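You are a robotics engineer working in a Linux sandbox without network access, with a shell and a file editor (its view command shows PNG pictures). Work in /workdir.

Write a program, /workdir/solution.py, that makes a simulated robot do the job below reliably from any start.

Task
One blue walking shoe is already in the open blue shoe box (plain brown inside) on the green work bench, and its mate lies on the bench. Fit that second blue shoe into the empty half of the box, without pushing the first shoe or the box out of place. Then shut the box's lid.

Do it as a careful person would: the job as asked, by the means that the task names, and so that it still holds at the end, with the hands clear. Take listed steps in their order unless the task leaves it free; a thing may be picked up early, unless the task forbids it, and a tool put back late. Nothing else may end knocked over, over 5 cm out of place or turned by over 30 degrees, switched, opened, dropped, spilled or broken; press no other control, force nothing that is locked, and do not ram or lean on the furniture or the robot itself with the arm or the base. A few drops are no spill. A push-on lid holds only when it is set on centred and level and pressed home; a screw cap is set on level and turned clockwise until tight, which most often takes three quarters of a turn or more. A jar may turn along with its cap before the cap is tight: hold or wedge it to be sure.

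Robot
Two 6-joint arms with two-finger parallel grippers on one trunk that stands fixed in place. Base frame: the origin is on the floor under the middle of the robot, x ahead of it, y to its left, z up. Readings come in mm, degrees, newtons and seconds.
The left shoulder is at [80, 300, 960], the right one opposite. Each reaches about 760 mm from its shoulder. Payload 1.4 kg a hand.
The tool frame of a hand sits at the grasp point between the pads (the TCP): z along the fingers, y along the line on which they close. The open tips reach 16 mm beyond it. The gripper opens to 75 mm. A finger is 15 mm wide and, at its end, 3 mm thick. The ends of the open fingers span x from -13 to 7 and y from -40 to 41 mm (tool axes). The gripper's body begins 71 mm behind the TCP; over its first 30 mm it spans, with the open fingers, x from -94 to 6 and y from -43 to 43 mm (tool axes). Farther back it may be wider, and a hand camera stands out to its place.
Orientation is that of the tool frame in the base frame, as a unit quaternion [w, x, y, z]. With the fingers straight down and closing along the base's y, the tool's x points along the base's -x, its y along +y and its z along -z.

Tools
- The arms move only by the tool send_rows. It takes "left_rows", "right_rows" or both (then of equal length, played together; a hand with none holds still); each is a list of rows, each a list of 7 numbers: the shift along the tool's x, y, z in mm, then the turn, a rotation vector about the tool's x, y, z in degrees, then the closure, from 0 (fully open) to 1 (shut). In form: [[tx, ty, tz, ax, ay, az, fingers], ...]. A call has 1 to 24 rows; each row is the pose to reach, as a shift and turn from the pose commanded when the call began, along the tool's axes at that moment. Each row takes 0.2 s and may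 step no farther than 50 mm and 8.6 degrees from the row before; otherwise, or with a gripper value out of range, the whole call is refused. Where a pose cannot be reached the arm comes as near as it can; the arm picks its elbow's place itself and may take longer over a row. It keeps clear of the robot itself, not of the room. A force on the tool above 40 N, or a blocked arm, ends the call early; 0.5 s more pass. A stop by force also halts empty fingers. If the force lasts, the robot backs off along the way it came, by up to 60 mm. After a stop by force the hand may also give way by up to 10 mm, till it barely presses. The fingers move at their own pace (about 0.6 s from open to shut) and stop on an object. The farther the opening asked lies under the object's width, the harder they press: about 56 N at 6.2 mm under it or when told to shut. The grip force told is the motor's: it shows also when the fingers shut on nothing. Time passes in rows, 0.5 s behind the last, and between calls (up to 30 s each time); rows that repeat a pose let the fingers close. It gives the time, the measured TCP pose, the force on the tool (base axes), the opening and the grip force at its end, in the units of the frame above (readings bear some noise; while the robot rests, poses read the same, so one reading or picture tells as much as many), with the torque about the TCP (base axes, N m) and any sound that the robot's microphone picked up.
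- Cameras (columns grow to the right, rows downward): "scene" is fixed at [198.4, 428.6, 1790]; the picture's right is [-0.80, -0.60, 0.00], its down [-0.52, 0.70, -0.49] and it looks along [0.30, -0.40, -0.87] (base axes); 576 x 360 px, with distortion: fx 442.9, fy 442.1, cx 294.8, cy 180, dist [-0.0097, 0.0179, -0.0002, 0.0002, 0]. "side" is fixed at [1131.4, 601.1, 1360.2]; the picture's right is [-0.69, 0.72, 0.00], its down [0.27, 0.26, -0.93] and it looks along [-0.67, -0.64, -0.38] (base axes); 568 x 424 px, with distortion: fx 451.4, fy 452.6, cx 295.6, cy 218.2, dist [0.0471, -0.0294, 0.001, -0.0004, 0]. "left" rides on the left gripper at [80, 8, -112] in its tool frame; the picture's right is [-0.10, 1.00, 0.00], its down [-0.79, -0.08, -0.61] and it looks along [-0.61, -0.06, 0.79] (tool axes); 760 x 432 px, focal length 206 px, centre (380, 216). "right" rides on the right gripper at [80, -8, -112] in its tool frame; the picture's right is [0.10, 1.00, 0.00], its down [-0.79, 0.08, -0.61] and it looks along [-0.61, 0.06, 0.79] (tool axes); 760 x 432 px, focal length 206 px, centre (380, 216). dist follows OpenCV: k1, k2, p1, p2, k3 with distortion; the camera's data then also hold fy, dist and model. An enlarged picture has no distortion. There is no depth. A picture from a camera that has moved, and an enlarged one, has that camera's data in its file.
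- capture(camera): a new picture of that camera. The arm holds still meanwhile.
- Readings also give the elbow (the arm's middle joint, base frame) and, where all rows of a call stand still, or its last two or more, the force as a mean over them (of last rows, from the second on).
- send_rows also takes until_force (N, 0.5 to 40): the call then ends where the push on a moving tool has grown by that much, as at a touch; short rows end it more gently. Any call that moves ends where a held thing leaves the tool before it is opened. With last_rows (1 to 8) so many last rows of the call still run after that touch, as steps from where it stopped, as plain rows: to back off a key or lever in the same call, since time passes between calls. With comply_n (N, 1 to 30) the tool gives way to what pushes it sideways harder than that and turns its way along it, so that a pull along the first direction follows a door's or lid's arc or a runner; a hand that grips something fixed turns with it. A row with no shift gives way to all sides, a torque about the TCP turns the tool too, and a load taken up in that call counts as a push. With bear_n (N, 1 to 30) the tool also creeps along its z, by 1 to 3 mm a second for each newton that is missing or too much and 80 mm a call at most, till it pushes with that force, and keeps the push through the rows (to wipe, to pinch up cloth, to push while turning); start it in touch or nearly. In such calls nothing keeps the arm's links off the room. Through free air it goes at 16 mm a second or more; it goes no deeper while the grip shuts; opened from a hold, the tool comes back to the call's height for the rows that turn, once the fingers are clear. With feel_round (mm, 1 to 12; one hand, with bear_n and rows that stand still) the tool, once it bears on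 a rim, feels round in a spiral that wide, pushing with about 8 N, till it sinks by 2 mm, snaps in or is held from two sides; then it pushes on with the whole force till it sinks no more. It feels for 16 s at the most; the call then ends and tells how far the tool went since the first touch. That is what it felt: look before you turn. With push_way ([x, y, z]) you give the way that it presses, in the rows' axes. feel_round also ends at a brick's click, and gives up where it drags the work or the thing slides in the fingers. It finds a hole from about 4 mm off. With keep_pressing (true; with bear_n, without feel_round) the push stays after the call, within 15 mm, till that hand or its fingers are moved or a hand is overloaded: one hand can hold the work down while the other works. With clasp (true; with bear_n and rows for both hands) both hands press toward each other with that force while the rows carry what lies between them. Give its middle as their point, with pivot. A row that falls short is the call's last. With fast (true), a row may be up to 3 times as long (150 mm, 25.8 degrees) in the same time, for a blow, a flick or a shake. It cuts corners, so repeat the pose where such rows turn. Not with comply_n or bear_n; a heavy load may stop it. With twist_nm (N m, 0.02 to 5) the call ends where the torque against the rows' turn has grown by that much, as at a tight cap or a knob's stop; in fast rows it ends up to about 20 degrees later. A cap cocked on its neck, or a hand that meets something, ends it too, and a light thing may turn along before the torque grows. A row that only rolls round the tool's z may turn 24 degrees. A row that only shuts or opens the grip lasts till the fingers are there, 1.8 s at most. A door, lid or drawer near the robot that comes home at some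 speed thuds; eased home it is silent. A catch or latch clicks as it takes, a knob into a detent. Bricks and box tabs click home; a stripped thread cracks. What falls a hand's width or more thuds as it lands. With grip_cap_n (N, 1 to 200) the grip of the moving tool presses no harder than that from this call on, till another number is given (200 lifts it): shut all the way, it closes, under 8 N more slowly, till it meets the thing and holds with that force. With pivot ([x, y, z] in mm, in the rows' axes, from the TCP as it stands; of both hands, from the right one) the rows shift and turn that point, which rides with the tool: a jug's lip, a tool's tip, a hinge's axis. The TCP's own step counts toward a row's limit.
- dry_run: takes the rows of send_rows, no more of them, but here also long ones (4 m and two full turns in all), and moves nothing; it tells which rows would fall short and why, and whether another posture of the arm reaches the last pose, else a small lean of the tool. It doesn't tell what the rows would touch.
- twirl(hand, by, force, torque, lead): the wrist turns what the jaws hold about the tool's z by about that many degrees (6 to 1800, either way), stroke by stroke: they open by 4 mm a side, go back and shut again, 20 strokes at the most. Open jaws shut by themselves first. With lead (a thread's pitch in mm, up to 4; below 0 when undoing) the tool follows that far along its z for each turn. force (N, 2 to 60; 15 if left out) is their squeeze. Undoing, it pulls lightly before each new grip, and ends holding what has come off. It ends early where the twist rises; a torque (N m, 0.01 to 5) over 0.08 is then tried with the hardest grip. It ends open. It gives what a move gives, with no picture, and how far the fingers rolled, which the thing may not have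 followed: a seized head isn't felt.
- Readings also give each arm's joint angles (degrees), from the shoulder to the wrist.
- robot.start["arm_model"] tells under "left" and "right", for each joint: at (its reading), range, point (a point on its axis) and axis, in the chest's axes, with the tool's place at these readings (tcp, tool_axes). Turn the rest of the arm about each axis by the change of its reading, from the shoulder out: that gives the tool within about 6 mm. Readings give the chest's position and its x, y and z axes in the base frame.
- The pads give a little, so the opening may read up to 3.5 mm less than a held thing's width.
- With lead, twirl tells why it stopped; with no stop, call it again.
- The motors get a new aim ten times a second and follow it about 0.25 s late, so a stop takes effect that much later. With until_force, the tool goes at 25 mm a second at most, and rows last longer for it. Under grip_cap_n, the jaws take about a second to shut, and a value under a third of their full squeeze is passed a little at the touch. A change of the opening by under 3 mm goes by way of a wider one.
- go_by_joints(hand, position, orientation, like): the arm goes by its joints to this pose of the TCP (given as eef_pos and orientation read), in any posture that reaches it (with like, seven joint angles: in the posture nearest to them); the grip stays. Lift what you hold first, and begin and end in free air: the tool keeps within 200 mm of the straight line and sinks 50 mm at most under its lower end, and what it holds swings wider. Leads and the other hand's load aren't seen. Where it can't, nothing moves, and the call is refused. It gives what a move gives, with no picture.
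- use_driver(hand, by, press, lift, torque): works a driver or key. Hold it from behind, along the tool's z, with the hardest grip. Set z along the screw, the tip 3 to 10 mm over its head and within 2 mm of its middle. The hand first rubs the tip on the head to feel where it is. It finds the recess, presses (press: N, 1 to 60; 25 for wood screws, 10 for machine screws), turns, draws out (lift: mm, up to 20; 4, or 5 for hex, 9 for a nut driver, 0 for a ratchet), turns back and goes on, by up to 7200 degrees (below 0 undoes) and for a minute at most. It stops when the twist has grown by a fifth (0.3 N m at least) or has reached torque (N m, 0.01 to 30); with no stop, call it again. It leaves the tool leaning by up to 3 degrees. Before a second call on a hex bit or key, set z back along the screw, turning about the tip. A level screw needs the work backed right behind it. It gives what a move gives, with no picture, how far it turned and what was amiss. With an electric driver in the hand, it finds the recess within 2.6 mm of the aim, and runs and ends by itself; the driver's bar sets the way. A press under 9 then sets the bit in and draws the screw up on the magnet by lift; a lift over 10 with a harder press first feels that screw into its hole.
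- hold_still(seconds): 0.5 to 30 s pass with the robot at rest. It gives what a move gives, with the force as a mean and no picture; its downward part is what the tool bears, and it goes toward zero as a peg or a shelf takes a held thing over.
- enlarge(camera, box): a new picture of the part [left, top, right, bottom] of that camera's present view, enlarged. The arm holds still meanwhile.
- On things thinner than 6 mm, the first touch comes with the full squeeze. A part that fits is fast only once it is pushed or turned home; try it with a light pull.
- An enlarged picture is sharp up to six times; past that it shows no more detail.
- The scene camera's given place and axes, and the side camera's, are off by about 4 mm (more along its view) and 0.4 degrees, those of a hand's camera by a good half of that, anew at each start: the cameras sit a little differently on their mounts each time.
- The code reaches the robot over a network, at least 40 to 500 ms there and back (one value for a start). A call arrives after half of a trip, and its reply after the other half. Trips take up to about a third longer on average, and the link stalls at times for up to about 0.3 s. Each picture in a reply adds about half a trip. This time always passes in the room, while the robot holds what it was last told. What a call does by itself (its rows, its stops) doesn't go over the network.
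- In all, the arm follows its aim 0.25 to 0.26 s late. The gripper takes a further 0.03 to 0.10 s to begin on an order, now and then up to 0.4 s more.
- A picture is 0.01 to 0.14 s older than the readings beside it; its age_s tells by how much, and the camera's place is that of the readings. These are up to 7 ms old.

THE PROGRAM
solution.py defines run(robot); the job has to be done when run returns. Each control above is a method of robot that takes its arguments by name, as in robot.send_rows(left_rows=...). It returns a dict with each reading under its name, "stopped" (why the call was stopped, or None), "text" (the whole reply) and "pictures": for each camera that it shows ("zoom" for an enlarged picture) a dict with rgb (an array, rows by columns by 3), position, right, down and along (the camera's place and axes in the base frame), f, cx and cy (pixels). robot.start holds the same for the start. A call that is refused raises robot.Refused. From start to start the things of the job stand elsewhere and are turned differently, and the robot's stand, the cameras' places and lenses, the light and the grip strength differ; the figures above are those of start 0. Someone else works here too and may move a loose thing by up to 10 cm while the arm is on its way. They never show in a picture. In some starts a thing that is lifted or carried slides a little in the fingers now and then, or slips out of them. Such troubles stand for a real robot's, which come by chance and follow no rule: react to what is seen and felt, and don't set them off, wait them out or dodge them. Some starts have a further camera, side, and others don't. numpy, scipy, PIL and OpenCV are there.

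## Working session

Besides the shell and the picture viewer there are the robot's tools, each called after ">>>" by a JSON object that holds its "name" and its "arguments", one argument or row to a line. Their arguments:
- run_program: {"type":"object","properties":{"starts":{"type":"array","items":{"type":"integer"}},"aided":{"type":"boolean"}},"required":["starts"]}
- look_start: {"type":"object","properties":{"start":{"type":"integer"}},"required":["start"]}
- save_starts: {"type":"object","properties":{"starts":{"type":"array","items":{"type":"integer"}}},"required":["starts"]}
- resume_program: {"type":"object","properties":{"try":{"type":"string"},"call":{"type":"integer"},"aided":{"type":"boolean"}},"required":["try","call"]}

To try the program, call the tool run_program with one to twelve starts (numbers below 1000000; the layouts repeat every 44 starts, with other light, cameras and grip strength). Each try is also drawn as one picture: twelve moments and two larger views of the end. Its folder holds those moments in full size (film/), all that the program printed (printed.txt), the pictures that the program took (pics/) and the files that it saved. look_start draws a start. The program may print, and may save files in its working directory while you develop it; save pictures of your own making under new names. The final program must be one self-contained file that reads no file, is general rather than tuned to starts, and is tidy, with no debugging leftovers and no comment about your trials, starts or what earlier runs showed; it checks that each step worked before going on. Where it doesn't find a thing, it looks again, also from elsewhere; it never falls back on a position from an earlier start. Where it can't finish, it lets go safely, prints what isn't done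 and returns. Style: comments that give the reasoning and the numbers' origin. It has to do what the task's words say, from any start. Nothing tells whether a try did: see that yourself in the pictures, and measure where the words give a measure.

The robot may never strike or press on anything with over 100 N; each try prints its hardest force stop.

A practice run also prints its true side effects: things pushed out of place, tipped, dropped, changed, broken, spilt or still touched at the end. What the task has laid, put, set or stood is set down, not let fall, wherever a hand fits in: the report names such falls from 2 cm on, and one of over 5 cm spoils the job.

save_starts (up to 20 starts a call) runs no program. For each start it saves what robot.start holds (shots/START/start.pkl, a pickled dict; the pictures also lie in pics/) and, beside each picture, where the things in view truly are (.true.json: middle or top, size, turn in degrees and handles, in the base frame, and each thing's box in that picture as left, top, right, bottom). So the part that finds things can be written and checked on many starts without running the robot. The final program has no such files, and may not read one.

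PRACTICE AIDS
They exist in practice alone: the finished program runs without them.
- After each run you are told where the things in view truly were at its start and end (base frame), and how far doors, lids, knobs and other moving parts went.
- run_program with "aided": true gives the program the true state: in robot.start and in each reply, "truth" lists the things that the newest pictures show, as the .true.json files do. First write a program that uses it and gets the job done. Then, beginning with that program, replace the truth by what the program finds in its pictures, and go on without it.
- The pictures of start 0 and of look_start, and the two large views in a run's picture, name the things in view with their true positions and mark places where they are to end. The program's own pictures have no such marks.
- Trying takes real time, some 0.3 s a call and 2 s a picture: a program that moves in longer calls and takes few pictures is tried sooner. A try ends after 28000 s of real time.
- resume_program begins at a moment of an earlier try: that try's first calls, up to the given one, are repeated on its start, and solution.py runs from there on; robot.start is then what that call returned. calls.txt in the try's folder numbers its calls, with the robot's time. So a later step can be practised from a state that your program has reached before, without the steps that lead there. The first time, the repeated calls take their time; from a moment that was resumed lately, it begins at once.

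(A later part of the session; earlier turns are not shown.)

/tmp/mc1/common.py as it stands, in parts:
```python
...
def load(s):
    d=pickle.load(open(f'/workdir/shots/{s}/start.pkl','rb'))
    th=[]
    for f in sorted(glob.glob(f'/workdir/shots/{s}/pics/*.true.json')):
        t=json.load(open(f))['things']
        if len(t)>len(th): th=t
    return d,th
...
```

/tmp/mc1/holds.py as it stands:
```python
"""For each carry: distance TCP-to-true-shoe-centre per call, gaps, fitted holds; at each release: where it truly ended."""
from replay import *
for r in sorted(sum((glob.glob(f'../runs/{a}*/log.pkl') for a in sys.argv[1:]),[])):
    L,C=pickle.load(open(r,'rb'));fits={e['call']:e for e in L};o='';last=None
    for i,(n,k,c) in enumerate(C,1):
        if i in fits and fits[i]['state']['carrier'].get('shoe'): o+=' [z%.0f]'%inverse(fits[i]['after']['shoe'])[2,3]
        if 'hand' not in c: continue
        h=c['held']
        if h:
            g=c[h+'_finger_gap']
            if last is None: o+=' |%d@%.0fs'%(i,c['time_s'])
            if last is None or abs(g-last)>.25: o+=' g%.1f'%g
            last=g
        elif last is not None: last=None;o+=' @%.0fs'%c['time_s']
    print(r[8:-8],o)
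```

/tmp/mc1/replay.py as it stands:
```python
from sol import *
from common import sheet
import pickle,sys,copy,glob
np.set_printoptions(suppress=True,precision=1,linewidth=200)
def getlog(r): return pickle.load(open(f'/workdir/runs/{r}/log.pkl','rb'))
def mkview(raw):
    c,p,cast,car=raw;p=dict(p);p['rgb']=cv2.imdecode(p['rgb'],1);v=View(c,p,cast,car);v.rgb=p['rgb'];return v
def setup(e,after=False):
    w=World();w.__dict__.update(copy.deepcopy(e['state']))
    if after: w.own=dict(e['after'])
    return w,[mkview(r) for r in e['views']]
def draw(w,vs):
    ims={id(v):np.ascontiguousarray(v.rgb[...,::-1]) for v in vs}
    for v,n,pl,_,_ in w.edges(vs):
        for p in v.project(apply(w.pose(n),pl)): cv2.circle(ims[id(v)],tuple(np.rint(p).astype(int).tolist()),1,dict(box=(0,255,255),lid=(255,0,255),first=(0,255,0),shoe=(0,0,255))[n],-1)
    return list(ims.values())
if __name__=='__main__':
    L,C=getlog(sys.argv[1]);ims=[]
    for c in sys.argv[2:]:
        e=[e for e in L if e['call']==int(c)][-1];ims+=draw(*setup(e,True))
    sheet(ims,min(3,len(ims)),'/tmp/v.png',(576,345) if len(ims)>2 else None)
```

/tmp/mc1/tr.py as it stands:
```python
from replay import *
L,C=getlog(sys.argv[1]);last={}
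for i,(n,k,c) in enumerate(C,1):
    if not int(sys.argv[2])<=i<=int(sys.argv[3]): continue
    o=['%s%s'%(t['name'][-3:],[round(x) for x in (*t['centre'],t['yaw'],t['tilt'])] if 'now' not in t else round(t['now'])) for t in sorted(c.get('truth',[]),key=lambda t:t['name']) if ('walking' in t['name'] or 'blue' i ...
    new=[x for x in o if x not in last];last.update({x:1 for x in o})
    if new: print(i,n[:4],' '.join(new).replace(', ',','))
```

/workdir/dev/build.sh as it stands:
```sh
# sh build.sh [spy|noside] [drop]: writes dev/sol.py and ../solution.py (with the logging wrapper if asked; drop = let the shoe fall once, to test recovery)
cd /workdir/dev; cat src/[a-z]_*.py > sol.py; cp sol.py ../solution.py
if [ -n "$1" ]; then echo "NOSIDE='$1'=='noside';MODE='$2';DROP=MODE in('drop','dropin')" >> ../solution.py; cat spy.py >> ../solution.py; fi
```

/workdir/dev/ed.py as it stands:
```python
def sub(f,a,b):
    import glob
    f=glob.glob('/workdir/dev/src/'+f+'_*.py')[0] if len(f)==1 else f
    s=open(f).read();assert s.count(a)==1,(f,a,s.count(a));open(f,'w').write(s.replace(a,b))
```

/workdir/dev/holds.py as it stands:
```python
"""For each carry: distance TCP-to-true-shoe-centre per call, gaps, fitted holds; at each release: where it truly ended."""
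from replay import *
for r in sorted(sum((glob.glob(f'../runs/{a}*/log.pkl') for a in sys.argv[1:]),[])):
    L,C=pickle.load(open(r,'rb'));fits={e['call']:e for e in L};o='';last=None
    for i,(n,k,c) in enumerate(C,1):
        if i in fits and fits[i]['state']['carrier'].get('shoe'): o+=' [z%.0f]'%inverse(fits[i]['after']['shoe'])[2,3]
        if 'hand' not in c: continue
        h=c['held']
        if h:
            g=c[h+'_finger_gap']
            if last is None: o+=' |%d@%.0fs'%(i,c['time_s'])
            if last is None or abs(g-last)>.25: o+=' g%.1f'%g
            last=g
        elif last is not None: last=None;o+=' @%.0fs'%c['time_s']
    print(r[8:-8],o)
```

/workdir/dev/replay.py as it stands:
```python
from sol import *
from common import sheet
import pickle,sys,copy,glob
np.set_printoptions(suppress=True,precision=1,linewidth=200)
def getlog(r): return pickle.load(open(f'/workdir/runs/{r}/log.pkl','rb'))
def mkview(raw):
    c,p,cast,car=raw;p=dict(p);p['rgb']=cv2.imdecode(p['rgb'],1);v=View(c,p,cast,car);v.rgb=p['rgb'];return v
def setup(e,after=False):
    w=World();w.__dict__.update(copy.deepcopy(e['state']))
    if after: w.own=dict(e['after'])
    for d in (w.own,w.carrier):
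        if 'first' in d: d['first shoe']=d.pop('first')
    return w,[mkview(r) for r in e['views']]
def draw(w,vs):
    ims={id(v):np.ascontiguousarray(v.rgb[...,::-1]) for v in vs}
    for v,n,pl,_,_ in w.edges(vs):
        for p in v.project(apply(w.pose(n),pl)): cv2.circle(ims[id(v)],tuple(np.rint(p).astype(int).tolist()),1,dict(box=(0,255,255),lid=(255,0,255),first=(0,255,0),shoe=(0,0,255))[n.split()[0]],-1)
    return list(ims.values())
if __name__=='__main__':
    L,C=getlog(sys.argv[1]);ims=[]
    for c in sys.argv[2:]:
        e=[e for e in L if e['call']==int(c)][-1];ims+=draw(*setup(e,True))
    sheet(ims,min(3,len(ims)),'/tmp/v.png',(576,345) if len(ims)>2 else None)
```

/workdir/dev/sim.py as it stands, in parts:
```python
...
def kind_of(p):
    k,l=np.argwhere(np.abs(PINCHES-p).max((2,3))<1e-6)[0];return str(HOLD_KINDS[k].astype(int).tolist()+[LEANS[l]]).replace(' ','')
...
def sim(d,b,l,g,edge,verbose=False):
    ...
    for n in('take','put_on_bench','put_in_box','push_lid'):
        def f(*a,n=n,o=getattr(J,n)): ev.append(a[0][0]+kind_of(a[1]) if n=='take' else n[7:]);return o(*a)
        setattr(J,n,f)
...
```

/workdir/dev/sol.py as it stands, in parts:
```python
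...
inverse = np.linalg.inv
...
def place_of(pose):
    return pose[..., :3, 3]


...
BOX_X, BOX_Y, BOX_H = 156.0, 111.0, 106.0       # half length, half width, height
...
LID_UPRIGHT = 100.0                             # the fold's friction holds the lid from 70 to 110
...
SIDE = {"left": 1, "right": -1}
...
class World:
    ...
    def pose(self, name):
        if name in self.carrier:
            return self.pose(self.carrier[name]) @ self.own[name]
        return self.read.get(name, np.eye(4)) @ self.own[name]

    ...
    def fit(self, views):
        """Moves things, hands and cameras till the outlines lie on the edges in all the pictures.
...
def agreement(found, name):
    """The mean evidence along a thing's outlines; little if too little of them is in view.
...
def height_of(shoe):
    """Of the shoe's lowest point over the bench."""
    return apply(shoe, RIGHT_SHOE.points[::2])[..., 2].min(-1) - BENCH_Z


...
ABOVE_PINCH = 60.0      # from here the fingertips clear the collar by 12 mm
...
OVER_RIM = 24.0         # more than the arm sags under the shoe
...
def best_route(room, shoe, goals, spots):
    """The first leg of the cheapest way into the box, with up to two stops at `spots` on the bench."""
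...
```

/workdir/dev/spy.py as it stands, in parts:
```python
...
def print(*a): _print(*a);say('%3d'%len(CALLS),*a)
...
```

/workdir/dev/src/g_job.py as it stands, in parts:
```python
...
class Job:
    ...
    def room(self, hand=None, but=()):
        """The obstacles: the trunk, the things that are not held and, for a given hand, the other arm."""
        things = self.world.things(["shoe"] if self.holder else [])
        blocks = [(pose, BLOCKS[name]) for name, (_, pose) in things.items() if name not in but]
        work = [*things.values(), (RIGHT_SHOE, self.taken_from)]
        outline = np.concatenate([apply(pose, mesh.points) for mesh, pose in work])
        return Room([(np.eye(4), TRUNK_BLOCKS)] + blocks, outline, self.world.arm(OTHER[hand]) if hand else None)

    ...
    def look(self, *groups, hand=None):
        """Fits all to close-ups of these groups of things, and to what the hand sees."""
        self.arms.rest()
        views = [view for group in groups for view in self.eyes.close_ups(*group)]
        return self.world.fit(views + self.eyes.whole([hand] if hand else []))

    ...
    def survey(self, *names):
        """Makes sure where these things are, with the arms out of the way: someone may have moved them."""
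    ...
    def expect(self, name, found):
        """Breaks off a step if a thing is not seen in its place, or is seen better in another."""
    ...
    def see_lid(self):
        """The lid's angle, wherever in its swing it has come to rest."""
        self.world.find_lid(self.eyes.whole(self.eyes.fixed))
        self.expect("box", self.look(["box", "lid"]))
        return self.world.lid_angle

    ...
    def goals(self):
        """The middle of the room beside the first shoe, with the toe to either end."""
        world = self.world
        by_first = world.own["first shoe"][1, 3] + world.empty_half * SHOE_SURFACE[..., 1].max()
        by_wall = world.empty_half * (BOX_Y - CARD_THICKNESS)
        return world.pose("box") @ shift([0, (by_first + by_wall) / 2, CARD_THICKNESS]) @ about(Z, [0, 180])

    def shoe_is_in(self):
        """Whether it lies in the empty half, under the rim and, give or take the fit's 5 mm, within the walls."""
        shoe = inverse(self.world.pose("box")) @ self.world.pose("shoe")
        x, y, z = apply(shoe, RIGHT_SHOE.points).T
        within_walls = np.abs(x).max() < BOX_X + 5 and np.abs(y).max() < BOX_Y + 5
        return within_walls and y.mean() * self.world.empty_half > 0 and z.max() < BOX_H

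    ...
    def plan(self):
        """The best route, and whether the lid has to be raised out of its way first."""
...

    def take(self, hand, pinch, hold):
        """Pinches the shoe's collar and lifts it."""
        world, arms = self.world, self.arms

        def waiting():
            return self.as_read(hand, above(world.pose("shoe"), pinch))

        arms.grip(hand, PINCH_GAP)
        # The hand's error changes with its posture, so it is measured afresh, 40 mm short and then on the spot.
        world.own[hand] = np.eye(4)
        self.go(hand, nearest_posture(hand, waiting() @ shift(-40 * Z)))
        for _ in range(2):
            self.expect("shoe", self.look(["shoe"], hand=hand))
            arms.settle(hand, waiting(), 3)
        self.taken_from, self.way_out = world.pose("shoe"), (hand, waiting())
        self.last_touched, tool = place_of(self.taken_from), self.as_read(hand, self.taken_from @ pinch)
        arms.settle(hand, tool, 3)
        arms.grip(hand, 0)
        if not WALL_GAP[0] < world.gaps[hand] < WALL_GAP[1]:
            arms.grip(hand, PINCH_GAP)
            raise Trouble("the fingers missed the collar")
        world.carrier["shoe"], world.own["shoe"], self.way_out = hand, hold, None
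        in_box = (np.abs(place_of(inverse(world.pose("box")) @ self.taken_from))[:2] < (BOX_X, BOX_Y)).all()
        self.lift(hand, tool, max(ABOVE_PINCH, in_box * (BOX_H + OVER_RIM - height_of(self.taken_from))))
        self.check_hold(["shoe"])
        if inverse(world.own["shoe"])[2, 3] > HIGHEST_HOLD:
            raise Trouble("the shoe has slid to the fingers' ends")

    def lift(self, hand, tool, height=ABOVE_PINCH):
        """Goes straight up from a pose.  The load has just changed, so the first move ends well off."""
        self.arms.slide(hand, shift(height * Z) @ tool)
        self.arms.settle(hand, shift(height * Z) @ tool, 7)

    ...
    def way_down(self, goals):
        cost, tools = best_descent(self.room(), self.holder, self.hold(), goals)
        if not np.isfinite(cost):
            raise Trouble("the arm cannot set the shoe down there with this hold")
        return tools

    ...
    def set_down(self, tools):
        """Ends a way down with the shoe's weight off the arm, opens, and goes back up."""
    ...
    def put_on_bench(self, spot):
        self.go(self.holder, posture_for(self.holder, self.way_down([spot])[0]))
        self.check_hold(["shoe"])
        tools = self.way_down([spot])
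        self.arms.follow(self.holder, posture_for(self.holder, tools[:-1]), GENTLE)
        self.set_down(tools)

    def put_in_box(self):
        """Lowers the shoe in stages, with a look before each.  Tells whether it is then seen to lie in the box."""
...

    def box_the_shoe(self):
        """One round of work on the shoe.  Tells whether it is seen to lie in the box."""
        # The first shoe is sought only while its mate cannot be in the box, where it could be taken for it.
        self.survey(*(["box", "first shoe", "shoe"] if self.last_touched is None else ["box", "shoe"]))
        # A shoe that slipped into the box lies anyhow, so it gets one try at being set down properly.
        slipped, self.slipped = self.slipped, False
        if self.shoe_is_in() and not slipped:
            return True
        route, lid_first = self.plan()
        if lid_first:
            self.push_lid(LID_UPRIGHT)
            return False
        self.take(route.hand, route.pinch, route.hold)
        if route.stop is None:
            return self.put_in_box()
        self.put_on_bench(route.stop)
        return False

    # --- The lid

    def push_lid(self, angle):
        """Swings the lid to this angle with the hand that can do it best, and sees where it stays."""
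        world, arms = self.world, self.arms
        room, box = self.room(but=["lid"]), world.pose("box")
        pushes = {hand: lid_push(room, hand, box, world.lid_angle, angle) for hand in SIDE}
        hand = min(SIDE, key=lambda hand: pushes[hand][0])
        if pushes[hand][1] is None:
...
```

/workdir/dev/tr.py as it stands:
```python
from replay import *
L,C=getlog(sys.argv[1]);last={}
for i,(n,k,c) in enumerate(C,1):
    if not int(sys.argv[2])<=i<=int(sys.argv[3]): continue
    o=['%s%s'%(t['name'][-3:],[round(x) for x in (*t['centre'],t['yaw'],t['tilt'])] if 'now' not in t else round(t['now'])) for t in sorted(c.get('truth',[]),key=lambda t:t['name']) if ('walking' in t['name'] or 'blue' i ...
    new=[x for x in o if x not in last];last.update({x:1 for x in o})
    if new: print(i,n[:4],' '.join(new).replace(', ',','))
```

>>> {"name": "run_program", "arguments": {
  "starts": [51,53,88002,616014],
  "aided": true
}}

```text
start 51: the program ran to its end; ended at 535 s after 180 calls; force stops 0; side effects: none; picture: runs/016_start51/film.png
truly, at the start (base frame, mm): walking shoe middle [509.0, -271.0, 819.0], turned -23.0 degrees; blue shoe box top [595.0, -7.0, 783.0], turned 11.0 degrees; blue shoe box lid middle [556.0, 202.0, 948.0], turned to 150.0 degrees (shut 0.0, open 150.0); right bench drawer middle [506.0, -387.0, 662.0], slid to 0.0 (shut 0.0, open 330.0); middle bench drawer middle [506.0, 120.0, 662.0], slid to 0.0 (shut 0.0, open 330.0); sole brush middle [650.0, -464.0, 797.0], turned -70.0 degrees; olive duster middle [706.0, 234.0, 793.0], its own corners [[768.0, 296.0, 781.0], [649.0, 275.0, 782.0], [649.0, 205.0, 782.0], [770.0, 199.0, 782.0]], 36% lying open; walking shoe middle [588.0, 45.0, 823.0],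 turned 11.0 degrees; school shoe middle [721.0, 375.0, 815.0], turned 4.0 degrees; blue shoe box middle [595.0, -7.0, 833.0], turned 11.0 degrees; school shoe middle [719.0, 485.0, 815.0], turned 4.0 degrees; left bench drawer middle [506.0, 627.0, 662.0], slid to 0.0 (shut 0.0, open 330.0); tie of the olive duster middle [805.0, 230.0, 782.0]
truly, at the end (base frame, mm): walking shoe middle [604.0, -56.0, 823.0], turned 10.0 degrees; blue shoe box lid middle [596.0, -14.0, 887.0], turned to -0.0 degrees (shut 0.0, open 150.0)
truly, parts that move: blue shoe box lid turns from 0 (shut) to 150 (open) degrees: 150 at the start, -0 to 150 on the way, -0 at the end; right bench drawer slides from 0 (shut) to 330 (open) mm: 0 at the start, 0 to 0 on the way, 0 at the end; middle bench drawer slides from 0 (shut) to 330 (open) mm: 0 at the start, 0 to 0 on the way, 0 at the end; left bench drawer slides from 0 (shut) to 330 (open) mm: 0 at the start, 0 to 0 on the way, 0 at the end; right small cupboard door turns from 0 (shut) to 112 (open) degrees: 0 at the start, 0 to 0 on the way, 0 at the end; left small cupboard door turns from 0 (shut) to 112 (open) degrees: 0 at the start, 0 to 0 on the way, 0 at the end
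Looking again: DEV DROP.
Looking again: the box is no longer where it was.
Looking again: the box is no longer where it was.
Looking again: the box is no longer where it was.
Looking again: the box is no longer where it was.
Not done: the lid is not shut.  The reason: the box is no longer where it was.

start 53: the program ran to its end; ended at 227 s after 154 calls; force stops 0; side effects: none; picture: runs/016_start53/film.png
truly, at the start (base frame, mm): walking shoe middle [386.0, -429.0, 819.0], turned 49.0 degrees; blue shoe box top [516.0, -26.0, 783.0], turned 8.0 degrees; blue shoe box lid middle [488.0, 185.0, 948.0], turned to 150.0 degrees (shut 0.0, open 150.0); middle bench drawer middle [456.0, 220.0, 662.0], slid to 0.0 (shut 0.0, open 330.0); olive duster middle [656.0, 334.0, 793.0], its own corners [[718.0, 396.0, 781.0], [599.0, 375.0, 782.0], [599.0, 305.0, 782.0], [720.0, 299.0, 782.0]], 36% lying open; walking shoe middle [512.0, 27.0, 823.0], turned 8.0 degrees; sole brush middle [600.0, -548.0, 797.0], turned -70.0 degrees; school shoe middle [671.0, 475.0, 815.0], turned 4.0 degrees; blue shoe box middle [516.0, -26.0, 833.0], turned 8.0 degrees; tie of the olive duster middle [755.0, 330.0, 782.0]; right bench drawer middle [456.0, -287.0, 662.0], slid to 0.0 (shut 0.0, open 330.0); school shoe middle [669.0, 585.0, 815.0], turned 4.0 degrees; dark shoe brush middle [830.0, 330.0, 799.0], turned -84.0 degrees
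truly, at the end (base frame, mm): walking shoe middle [523.0, -77.0, 823.0], turned 7.0 degrees; blue shoe box lid middle [517.0, -33.0, 887.0], turned to -0.0 degrees (shut 0.0, open 150.0)
truly, parts that move: blue shoe box lid turns from 0 (shut) to 150 (open) degrees: 150 at the start, -0 to 150 on the way, -0 at the end; middle bench drawer slides from 0 (shut) to 330 (open) mm: 0 at the start, 0 to 0 on the way, 0 at the end; right bench drawer slides from 0 (shut) to 330 (open) mm: 0 at the start, 0 to 0 on the way, 0 at the end; left small cupboard door turns from 0 (shut) to 112 (open) degrees: 0 at the start, 0 to 0 on the way, 0 at the end; right small cupboard door turns from 0 (shut) to 112 (open) degrees: 0 at the start, 0 to 0 on the way, 0 at the end
Looking again: the shoe is no longer where it was.
Looking again: the shoe has slid to the fingers' ends.
Looking again: DEV DROP.
Done: both shoes are in the box, and its lid is shut.

start 88002: the program ran to its end; ended at 432 s after 189 calls; force stops 0; side effects: none; picture: runs/016_start88002/film.png
truly, at the start (base frame, mm): walking shoe middle [483.0, -281.0, 819.0], turned -161.0 degrees; blue shoe box lid middle [596.0, -134.0, 948.0], turned to 150.0 degrees (shut 0.0, open 150.0); right bench drawer middle [506.0, -287.0, 662.0], slid to 0.0 (shut 0.0, open 330.0); middle bench drawer middle [506.0, 220.0, 662.0], slid to 0.0 (shut 0.0, open 330.0); sole brush middle [596.0, -480.0, 797.0], turned -70.0 degrees; blue shoe box middle [586.0, 78.0, 833.0], turned -177.0 degrees; olive duster middle [706.0, 334.0, 793.0], its own corners [[768.0, 396.0, 781.0], [649.0, 375.0, 782.0], [649.0, 305.0, 782.0], [770.0, 299.0, 782.0]], 36% lying open; walking shoe middle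 [585.0, 25.0, 823.0], turned -177.0 degrees; school shoe middle [721.0, 475.0, 815.0], turned 4.0 degrees; tie of the olive duster middle [805.0, 330.0, 782.0]; school shoe middle [719.0, 585.0, 815.0], turned 4.0 degrees
truly, at the end (base frame, mm): walking shoe middle [587.0, 123.0, 823.0], turned 3.0 degrees; blue shoe box lid middle [586.0, 84.0, 887.0], turned to -0.0 degrees (shut 0.0, open 150.0); sole brush middle [596.0, -480.0, 797.0], turned -70.0 degrees
truly, parts that move: blue shoe box lid turns from 0 (shut) to 150 (open) degrees: 150 at the start, -0 to 150 on the way, -0 at the end; right bench drawer slides from 0 (shut) to 330 (open) mm: 0 at the start, 0 to 0 on the way, 0 at the end; middle bench drawer slides from 0 (shut) to 330 (open) mm: 0 at the start, 0 to 0 on the way, 0 at the end; right small cupboard door turns from 0 (shut) to 112 (open) degrees: 0 at the start, 0 to 0 on the way, 0 at the end; left small cupboard door turns from 0 (shut) to 112 (open) degrees: 0 at the start, 0 to 0 on the way, 0 at the end
Looking again: DEV DROP.
Done: both shoes are in the box, and its lid is shut.

start 616014: the program ran to its end; ended at 229 s after 145 calls; force stops 0; side effects: none; picture: runs/016_start616014/film.png
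truly, at the start (base frame, mm): walking shoe middle [388.0, -243.0, 819.0], turned 49.0 degrees; blue shoe box top [567.0, 34.0, 783.0], turned -9.0 degrees; blue shoe box lid middle [601.0, 244.0, 948.0], turned to 150.0 degrees (shut 0.0, open 150.0); right bench drawer middle [456.0, -287.0, 662.0], slid to 0.0 (shut 0.0, open 330.0); sole brush middle [600.0, -445.0, 797.0], turned -70.0 degrees; middle bench drawer middle [456.0, 220.0, 662.0], slid to 0.0 (shut 0.0, open 330.0); walking shoe middle [578.0, 86.0, 823.0], turned -9.0 degrees; olive duster middle [656.0, 334.0, 793.0], its own corners [[718.0, 396.0, 781.0], [599.0, 375.0, 782.0], [599.0, 305.0, 782.0], [720.0, 299.0, 782.0]], 36% lying open; blue shoe box middle [567.0, 34.0, 833.0], turned -9.0 degrees; school shoe middle [671.0, 475.0, 815.0], turned 4.0 degrees; steel water bowl middle [780.0, -505.0, 813.0], turned -90.0 degrees
truly, at the end (base frame, mm): walking shoe middle [545.0, -11.0, 823.0], turned -11.0 degrees; blue shoe box lid middle [553.0, 31.0, 887.0], turned to -0.0 degrees (shut 0.0, open 150.0)
truly, parts that move: blue shoe box lid turns from 0 (shut) to 150 (open) degrees: 150 at the start, -0 to 150 on the way, -0 at the end; right bench drawer slides from 0 (shut) to 330 (open) mm: 0 at the start, 0 to 0 on the way, 0 at the end; middle bench drawer slides from 0 (shut) to 330 (open) mm: 0 at the start, 0 to 0 on the way, 0 at the end; left small cupboard door turns from 0 (shut) to 112 (open) degrees: 0 at the start, 0 to 0 on the way, 0 at the end; right small cupboard door turns from 0 (shut) to 112 (open) degrees: 0 at the start, 0 to 0 on the way, 0 at the end
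Looking again: DEV DROP.
Done: both shoes are in the box, and its lid is shut.
```

```bash
cd /workdir/runs; for s in 51; do echo == $s; sed 's/look //; s/  */ /g' 016_start$s/dbg.txt | cut -c1-130 | tail -28 | head -14; done; cd ../dev;  python holds.py 016; python tr.py 016_start616014 40 300 | tr '\n' ';'; grep -v look ../runs/016_start616014/dbg.txt; grep -v look ../runs/016_start88002/dbg.txt
```

```text
== 51
103 sc.bo=0.29/306 sc.sh=0.69/128
106 sc.bo=0.27/235 sc.sh=0.72/98
109 sc.bo=0.29/306 sc.sh=0.70/128
114 box[-5.7 -1.9 -0. ] lid+2 shoe[-4. 2.8 0. -0. 0. ] sc.bo=0.27/236 sc.sh=0.71/98 le.bo=0.84/110 le.sh=0.56/20
# 118 ['heard: thud']
122 box[-7.8 0.3 0.2] lid+2 shoe[-2.9 1.8 0. 0.4 0. ] sc.bo=0.15/248 sc.sh=0.51/10
125 box[-47. -8. 0.1] lid+3 shoe[38.3 2.8 -0. 0.5 0. ] sc.bo=0.21/229 sc.sh=0.28/20
125 Looking again: the box is no longer where it was.
128 box[-9.7 0.4 0.2] lid+2 shoe[-1.5 2. 0. 0.8 0. ] sc.bo=0.15/251
131 sc.bo=0.16/251
137 box[-1.5 12. -3.4] lid-2 shoe[-12.5 -5.2 0. 6.5 0. ] sc.bo=0.12/245 sc.sh=0.67/19 le.bo=0.77/113
141 box[-7.1 2.9 0.2] lid+2 shoe[-10.9 -2.2 0. 1. 0. ] sc.bo=0.15/248 sc.sh=0.57/23
144 sc.bo=0.15/251 sc.sh=0.68/10
144 Looking again: the box is no longer where it was.
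016_start51  |30@72s g6.4 [z44] g30.4 g0.0 @91s |68@189s g6.0 [z42] [z41] [z41] [z41] @217s
016_start53  |42@70s g3.7 [z62] [z64] @84s |74@112s g6.8 [z44] g5.9 g29.8 g0.0 @131s |102@157s g7.8 [z37] [z37] [z37] [z37] @178s
016_start616014  |25@45s g8.4 [z45] g30.4 g0.0 @64s |55@103s g6.5 [z46] [z46] @121s |93@156s g8.4 [z44] [z44] g8.0 [z44] [z44] @179s
016_start88002  |54@135s g5.5 [z45] [z46] @157s |94@212s g7.0 [z46] g6.7 g29.9 g0.0 @248s |130@298s g7.0 [z53] [z54] [z55] [z55] @325s
40 send box[567,34,833,-9,0] lid150 hoe[566,-3,823,-10,0] hoe[578,85,823,-9,0];54 send hoe[568,-2,828,-6,8] hoe[578,86,823,-9,0];55 send box[554,38,833,-11,0] hoe[523,10,867,-5,16] hoe[567,90,823,-10,0];56 send hoe[544,-4,930,-6,15] hoe[567,91,823,-10,0];57 send hoe[552,-6,938,-6,15];61 send hoe[463,-173,893,-20,3];65 send hoe[459,-169,829,-20,1];66 send hoe[456,-169,823,-20,1];67 send hoe[457,-170,821,-20,2];69 send hoe[458,-171,819,-20,0];92 send hoe[457,-170,819,-22,0];93 send hoe[446,-173,858,-23,3];94 send hoe[456,-167,879,-23,1];98 send hoe[544,-5,966,-12,8];102 send hoe[546,-5,966,-11,8];103 send hoe[546,-7,961,-11,7];107 send hoe[546,-7,895,-11,3];108 send hoe[547,-7,890,-11,3];112 send hoe[546,-10,837,-11,2];113 send hoe[545,-10,825,-11,2];114 send hoe[545,-10,824,-11,1];115 send hoe[545,-11,823,-11,0];134 send lid103;135 send lid0;route 0.4 right [1,0,25,-72,7.0] None 1303
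 33 Looking again: DEV DROP.
route 4.4 left [-1,0,35,-72,22] (array([ 455., -170.]), -20) 1312
route 4.4 left [-1,0,35,-72,22] (array([ 455., -170.]), -20) 1313
route 0.5 right [1,0,25,-72,7.0] None 1295
# 135 ['heard: thud']
145 Done: both shoes are in the box, and its lid is shut.
cpu 60 calls 145
route 5.0 right [-1,180,43,-38,22] (array([ 405., -440.]), 80) 391
route 2.8 right [-1,180,15,-58,7.0] (array([ 530., -200.]), 80) 440
route 2.8 right [1,180,15,-58,7.0] (array([ 405., -380.]), -80) 438
route 1.0 right [-1,0,45,-72,7.0] None 439
103 Looking again: DEV DROP.
route 6.7 left [-1,0,15,-72,35] None 397
# 179 ['heard: thud']
189 Done: both shoes are in the box, and its lid is shut.
cpu 173 calls 189
```

```bash
cd /workdir/dev; export OMP_NUM_THREADS=1 OPENBLAS_NUM_THREADS=1; python replay.py 016_start51 109 131 137; cat > x3.py <<'E'
from replay import *
o=[]
for r in sorted(glob.glob('../runs/01[1-6]*/log.pkl')):
    L,C=pickle.load(open(r,'rb'))
    w,vs=setup(L[-1]);f=w.fit(vs)
    if w.lid_angle>10: continue
    x='%s:%.1f° %.2f/%.2f'%(r[17:-8],w.lid_angle,agreement(f,'lid'),agreement(f,'box'))
    e=[e for e in L if setup({**e,'views':[]},True)[0].lid_angle>60 and e['views'][-1][0] not in SIDE][-1];w,vs=setup(e);a=agreement(w.fit(vs),'lid');w.lid_angle=0
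    o.append(x+' (%.2f %.2f)'%(a,agreement(w.fit(vs),'lid')))
print(*o,sep='  ')
E
python x3.py
```

```text
11:0.3° 0.94/0.80 (0.58 0.08)  12:0.0° 0.98/0.94 (0.97 0.97)  21:0.4° 0.93/0.83 (0.68 0.06)  23:0.3° 0.94/0.80 (0.78 0.09)  27:0.4° 0.98/0.88 (0.97 0.98)  28:-0.2° 0.97/0.91 (0.97 0.96)  30:-1.2° 0.86/0.81 (0.64 0.07)  14:-0.6° 0.95/0.83 (0.52 0.08)  15:1.8° 0.88/0.76 (0.81 0.27)  18:0.7° 0.90/0.92 (0.59 0.07)  22:1.6° 0.92/0.95 (0.53 0.35)  24:0.3° 0.90/0.93 (0.65 0.09)  25:1.3° 0.90/0.88 (0.78 0.32)  29:-0.8° 0.93/0.80 (0.84 0.08)  31:0.0° 0.96/0.91 (0.53 0.08)  44:-0.4° 0.90/0.80 (0.74 0.05)  63:0.3° 0.69/0.94 (0.80 0.45)  52:-0.1° 0.74/0.81 (0.53 0.11)  53:-0.0° 0.66/0.81 (0.59 0.16)  54:-0.9° 0.78/0.75 (0.50 0.07)  55:-0.2° 0.77/0.76 (0.79 0.07)  56:-0.3° 0.77/0.95 (0.66 0.08)  352008:0.1° 0.68/0.81 (0.52 0.13)  572013:-0.1° 0.51/0.54 (0.71 0.08)  748017:-0.3° 0.79/0.70 (0.41 0.13)  51:3.1° 0.57/0.38 (0.77 0.17)  53:-0.3° 0.79/0.70 (0.58 0.08)  616014:-0.7° 0.93/0.96 (0.71 0.08)  88002:-1.0° 0.93/0.64 (0.35 0.12)
```

View /tmp/v.png

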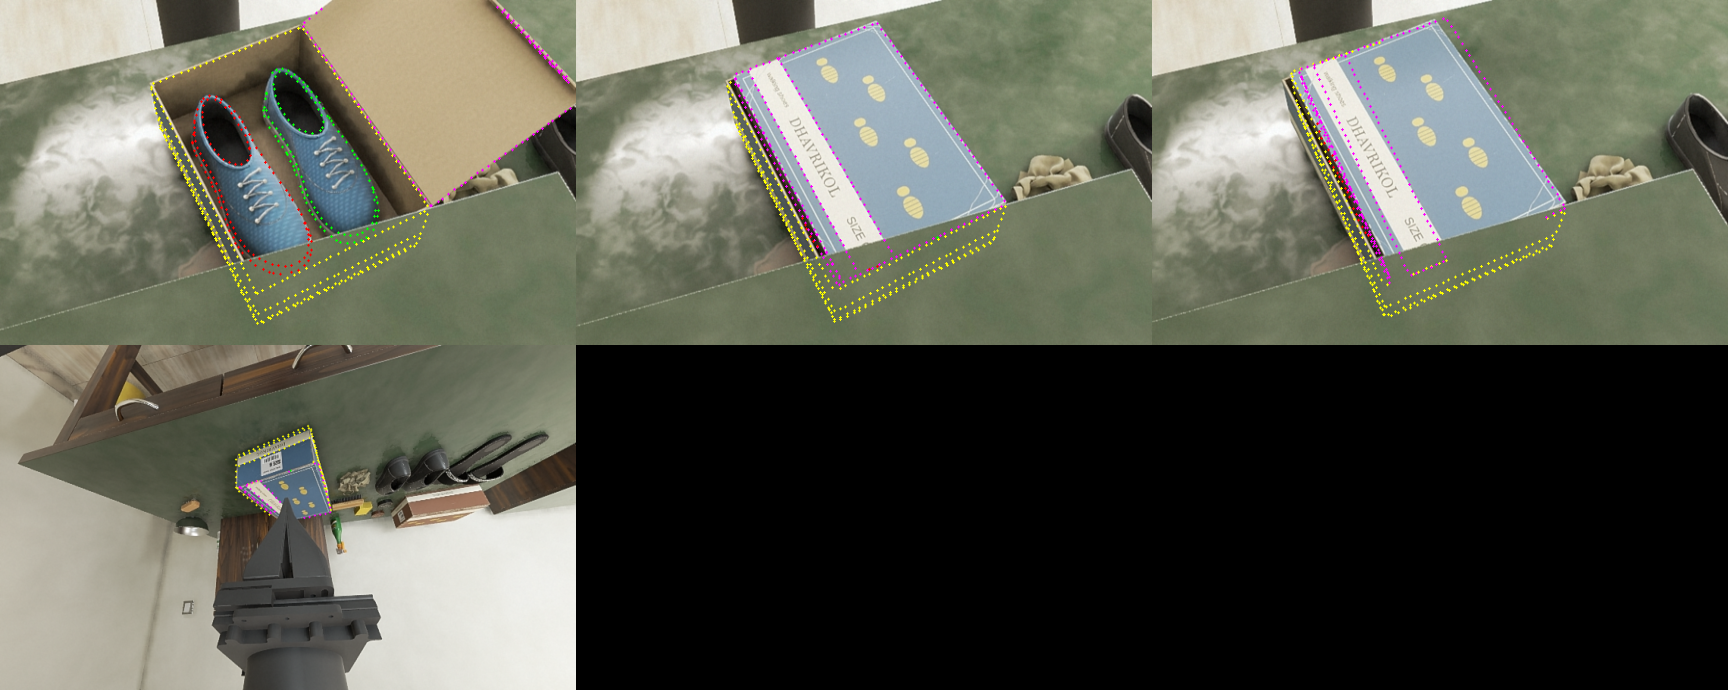

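```bash
cd /workdir/dev; export OMP_NUM_THREADS=1 OPENBLAS_NUM_THREADS=1; python - <<'E'
from ed import sub
sub('g','''        self.expect("box", self.look(["box", "lid"]))
        return self.world.lid_angle''','''        self.look(["box", "lid"])
        return self.world.lid_angle''')
sub('g','''    def take(self, hand, pinch, hold):
        """Pinches the shoe's collar and lifts it."""
        world, arms = self.world, self.arms
''','''    def take(self, route, height):
        """Pinches the shoe's collar and lifts it so high."""
        world, arms, hand, pinch = self.world, self.arms, route.hand, route.pinch
''')
sub('g','''hand, hold, None
        in_box = (np.abs(place_of(inverse(world.pose("box")) @ self.taken_from))[:2] < (BOX_X, BOX_Y)).all()
        self.lift(hand, tool, max(ABOVE_PINCH, in_box * (BOX_H + OVER_RIM - height_of(self.taken_from))))
''','''hand, route.hold, None
        self.lift(hand, tool, height)
''')
s=open('src/g_job.py').read()
a=s.index('    def box_the_shoe');b=s.index('    # --- The lid')
s=s[:a]+'''    def reseat(self):
        """A shoe that slipped into the box lies anyhow.  Where a hand fits in, it lifts it and sets it straight."""
        shoe = self.world.pose("shoe")
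        goal = max(self.goals(), key=lambda goal: goal[:3, 0] @ shoe[:3, 0])
        route = best_route(self.room(but=["shoe"]), shoe, [goal], [])
        if np.isfinite(route.cost):
            self.take(route, OVER_RIM)
            self.set_down(self.way_down([goal]))

    def carry(self, route):
        """Brings the shoe one leg on.  Tells whether it is then seen to lie in the box."""
        shoe, height = self.world.pose("shoe"), ABOVE_PINCH
        if (np.abs(place_of(inverse(self.world.pose("box")) @ shoe))[:2] < (BOX_X, BOX_Y)).all():
            height = max(height, BOX_H + OVER_RIM - height_of(shoe))
        self.take(route, height)
        if route.stop is None:
            return self.put_in_box()
        self.put_on_bench(route.stop)
        return False

    def box_the_shoe(self):
        """One round of work on the shoe.  Tells whether it is seen to lie in the box."""
        # The first shoe is sought only while its mate cannot be in the box, where it could be taken for it.
        self.survey(*(["box", "first shoe", "shoe"] if self.last_touched is None else ["box", "shoe"]))
        slipped, self.slipped = self.slipped, False
        if self.shoe_is_in():
            if slipped:
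                self.reseat()
            return not slipped
        route, lid_first = self.plan()
        if lid_first:
            self.push_lid(LID_UPRIGHT)
            return False
        return self.carry(route)

'''+s[b:]
open('src/g_job.py','w').write(s)
sub('sim.py',"a[0][0]+kind_of(a[1])","a[0].hand[0]+kind_of(a[0].pinch)")
E
sh build.sh noside dropin; python sim.py 7
```

```text
left 10 [ 5. 26. 93. 63.  3. -0.] [15. 17. 95. 63.  1.  0.] [26.  9. 97. 64. -0.  0.] [37.  0. 99. 64. -0.  0.] [ 49.  -8. 101.  65.  -0.   0.]
right 11 [-2. 23. 91. 61.  1. -0.] [-12.  18.  95.  62.   0.  -1.] [-22.  11.  97.  62.   0.  -0.] [-33.   4.  98.  63.   0.  -0.] [-44.  -4. 100.  64.   0.  -0.] [-55. -12. 102.  65.   0.   0.]
right 12 [-49. -10. 102.  62.  -1.   3.] [-31.  -4. 104.  55.  -3.  13.] [-14.   2. 105.  48.  -5.  21.] [  2.   7. 106.  42.  -7.  29.]
right 17 [ 13.  18. 105.  32.  -8.  32.] [15. 21. 97. 36. -7. 18.] [17. 23. 87. 39. -6.  5.] [22. 29. 71. 42. -3.  6.] [28. 39. 59. 47. -2. 20.]
right 21 [27. 46. 56. 48. -2. 20.] [10. 36. 63. 52. -1. 16.] [-9. 22. 74. 56. -1. 11.] [-30.   7.  87.  60.  -1.   6.] [-55. -12. 102.  65.   0.   0.]
left 14 [ 53. -10. 104.  62.  -5.  -3.] [ 49.  -3. 110.  52. -21. -13.] [ 44.   3. 115.  43. -37. -23.] [ 40.   9. 121.  33. -52. -32.] [ 35.  15. 126.  24. -67. -41.]
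left 47 [ 25.  17. 134.  -5. -68. -66.] [ 16.   6. 125.   9. -66. -72.] [  3.   8. 111.  17. -64. -77.] [-11.  18.  98.  15. -62. -83.] [-18.  27.  91.  10. -60. -86.]
left 19 [-12.  22.  93.  15. -57. -81.] [  3.  15.  95.  26. -44. -63.] [ 18.   7.  97.  37. -32. -45.] [ 32.  -1.  99.  48. -19. -27.] [ 47.  -8. 101.  59.  -6.  -9.]
7 r[1,0,25,-72,7.0] box d OK top 154 11s
```

>>> {"name": "run_program", "arguments": {
  "starts": [51,88002,616014],
  "aided": true
}}

```text
start 51: the program ran to its end; ended at 362 s after 169 calls; force stops 0; side effects: none; picture: runs/017_start51/film.png
truly, at the start (base frame, mm): walking shoe middle [509.0, -271.0, 819.0], turned -23.0 degrees; blue shoe box top [595.0, -7.0, 783.0], turned 11.0 degrees; blue shoe box lid middle [556.0, 202.0, 948.0], turned to 150.0 degrees (shut 0.0, open 150.0); right bench drawer middle [506.0, -387.0, 662.0], slid to 0.0 (shut 0.0, open 330.0); middle bench drawer middle [506.0, 120.0, 662.0], slid to 0.0 (shut 0.0, open 330.0); sole brush middle [650.0, -464.0, 797.0], turned -70.0 degrees; olive duster middle [706.0, 234.0, 793.0], its own corners [[768.0, 296.0, 781.0], [649.0, 275.0, 782.0], [649.0, 205.0, 782.0], [770.0, 199.0, 782.0]], 36% lying open; walking shoe middle [588.0, 45.0, 823.0], turned 11.0 degrees; school shoe middle [721.0, 375.0, 815.0], turned 4.0 degrees; blue shoe box middle [595.0, -7.0, 833.0], turned 11.0 degrees; school shoe middle [719.0, 485.0, 815.0], turned 4.0 degrees; left bench drawer middle [506.0, 627.0, 662.0], slid to 0.0 (shut 0.0, open 330.0); tie of the olive duster middle [805.0, 230.0, 782.0]
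truly, at the end (base frame, mm): walking shoe middle [606.0, -61.0, 823.0], turned 10.0 degrees; blue shoe box lid middle [595.0, -14.0, 887.0], turned to -0.0 degrees (shut 0.0, open 150.0)
truly, parts that move: blue shoe box lid turns from 0 (shut) to 150 (open) degrees: 150 at the start, -0 to 150 on the way, -0 at the end; right bench drawer slides from 0 (shut) to 330 (open) mm: 0 at the start, 0 to 0 on the way, 0 at the end; middle bench drawer slides from 0 (shut) to 330 (open) mm: 0 at the start, 0 to 0 on the way, 0 at the end; left bench drawer slides from 0 (shut) to 330 (open) mm: 0 at the start, 0 to 0 on the way, 0 at the end; right small cupboard door turns from 0 (shut) to 112 (open) degrees: 0 at the start, 0 to 0 on the way, 0 at the end; left small cupboard door turns from 0 (shut) to 112 (open) degrees: 0 at the start, 0 to 0 on the way, 0 at the end
Looking again: DEV DROP.
Looking again: something is in the right hand's way.
Done: both shoes are in the box, and its lid is shut.

start 88002: the program ran to its end; ended at 413 s after 186 calls; force stops 0; side effects: blue box was pushed out of place; picture: runs/017_start88002/film.png
truly, at the start (base frame, mm): walking shoe middle [483.0, -281.0, 819.0], turned -161.0 degrees; blue shoe box lid middle [596.0, -134.0, 948.0], turned to 150.0 degrees (shut 0.0, open 150.0); right bench drawer middle [506.0, -287.0, 662.0], slid to 0.0 (shut 0.0, open 330.0); middle bench drawer middle [506.0, 220.0, 662.0], slid to 0.0 (shut 0.0, open 330.0); sole brush middle [596.0, -480.0, 797.0], turned -70.0 degrees; blue shoe box middle [586.0, 78.0, 833.0], turned -177.0 degrees; olive duster middle [706.0, 334.0, 793.0], its own corners [[768.0, 396.0, 781.0], [649.0, 375.0, 782.0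], [649.0, 305.0, 782.0], [770.0, 299.0, 782.0]], 36% lying open; walking shoe middle [585.0, 25.0, 823.0], turned -177.0 degrees; school shoe middle [721.0, 475.0, 815.0], turned 4.0 degrees; tie of the olive duster middle [805.0, 330.0, 782.0]; school shoe middle [719.0, 585.0, 815.0], turned 4.0 degrees
truly, at the end (base frame, mm): walking shoe middle [532.0, 235.0, 823.0], turned 1.0 degrees; blue shoe box lid middle [533.0, 39.0, 996.0], turned to 114.0 degrees (shut 0.0, open 150.0); sole brush middle [596.0, -480.0, 797.0], turned -70.0 degrees
truly, parts that move: blue shoe box lid turns from 0 (shut) to 150 (open) degrees: 150 at the start, 98.7 to 150 on the way, 114 at the end; right bench drawer slides from 0 (shut) to 330 (open) mm: 0 at the start, 0 to 0 on the way, 0 at the end; middle bench drawer slides from 0 (shut) to 330 (open) mm: 0 at the start, 0 to 0 on the way, 0 at the end; right small cupboard door turns from 0 (shut) to 112 (open) degrees: 0 at the start, 0 to 0 on the way, 0 at the end; left small cupboard door turns from 0 (shut) to 112 (open) degrees: 0 at the start, 0 to 0 on the way, 0 at the end
Looking again: DEV DROP.
Looking again: something is in the left hand's way.
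Looking again: no hand can bring the shoe into the box from where it lies.
Looking again: no hand can bring the shoe into the box from where it lies.
Looking again: no hand can bring the shoe into the box from where it lies.
Looking again: no hand can bring the shoe into the box from where it lies.
Not done: the second shoe is not in the box and the lid is not shut.  The reason: no hand can bring the shoe into the box from where it lies.

start 616014: the program ran to its end; ended at 107 s after 64 calls; force stops 0; side effects: none; picture: runs/017_start616014/film.png
truly, at the start (base frame, mm): walking shoe middle [388.0, -243.0, 819.0], turned 49.0 degrees; blue shoe box top [567.0, 34.0, 783.0], turned -9.0 degrees; blue shoe box lid middle [601.0, 244.0, 948.0], turned to 150.0 degrees (shut 0.0, open 150.0); right bench drawer middle [456.0, -287.0, 662.0], slid to 0.0 (shut 0.0, open 330.0); sole brush middle [600.0, -445.0, 797.0], turned -70.0 degrees; middle bench drawer middle [456.0, 220.0, 662.0], slid to 0.0 (shut 0.0, open 330.0); walking shoe middle [578.0, 86.0, 823.0], turned -9.0 degrees; olive duster middle [656.0, 334.0, 793.0], its own corners [[718.0, 396.0, 781.0], [599.0, 375.0, 782.0], [599.0, 305.0, 782.0], [720.0, 299.0, 782.0]], 36% lying open; blue shoe box middle [567.0, 34.0, 833.0], turned -9.0 degrees; school shoe middle [671.0, 475.0, 815.0], turned 4.0 degrees; steel water bowl middle [780.0, -505.0, 813.0], turned -90.0 degrees
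truly, at the end (base frame, mm): walking shoe middle [562.0, 0.0, 823.0], turned -10.0 degrees; blue shoe box lid middle [566.0, 27.0, 887.0], turned to -0.0 degrees (shut 0.0, open 150.0)
truly, parts that move: blue shoe box lid turns from 0 (shut) to 150 (open) degrees: 150 at the start, -0 to 150 on the way, -0 at the end; right bench drawer slides from 0 (shut) to 330 (open) mm: 0 at the start, 0 to 0 on the way, 0 at the end; middle bench drawer slides from 0 (shut) to 330 (open) mm: 0 at the start, 0 to 0 on the way, 0 at the end; left small cupboard door turns from 0 (shut) to 112 (open) degrees: 0 at the start, 0 to 0 on the way, 0 at the end; right small cupboard door turns from 0 (shut) to 112 (open) degrees: 0 at the start, 0 to 0 on the way, 0 at the end; left bench drawer slides from 0 (shut) to 330 (open) mm: 0 at the start, 0 to 0 on the way, 0 at the end
Looking again: DEV DROP.
Done: both shoes are in the box, and its lid is shut.
```

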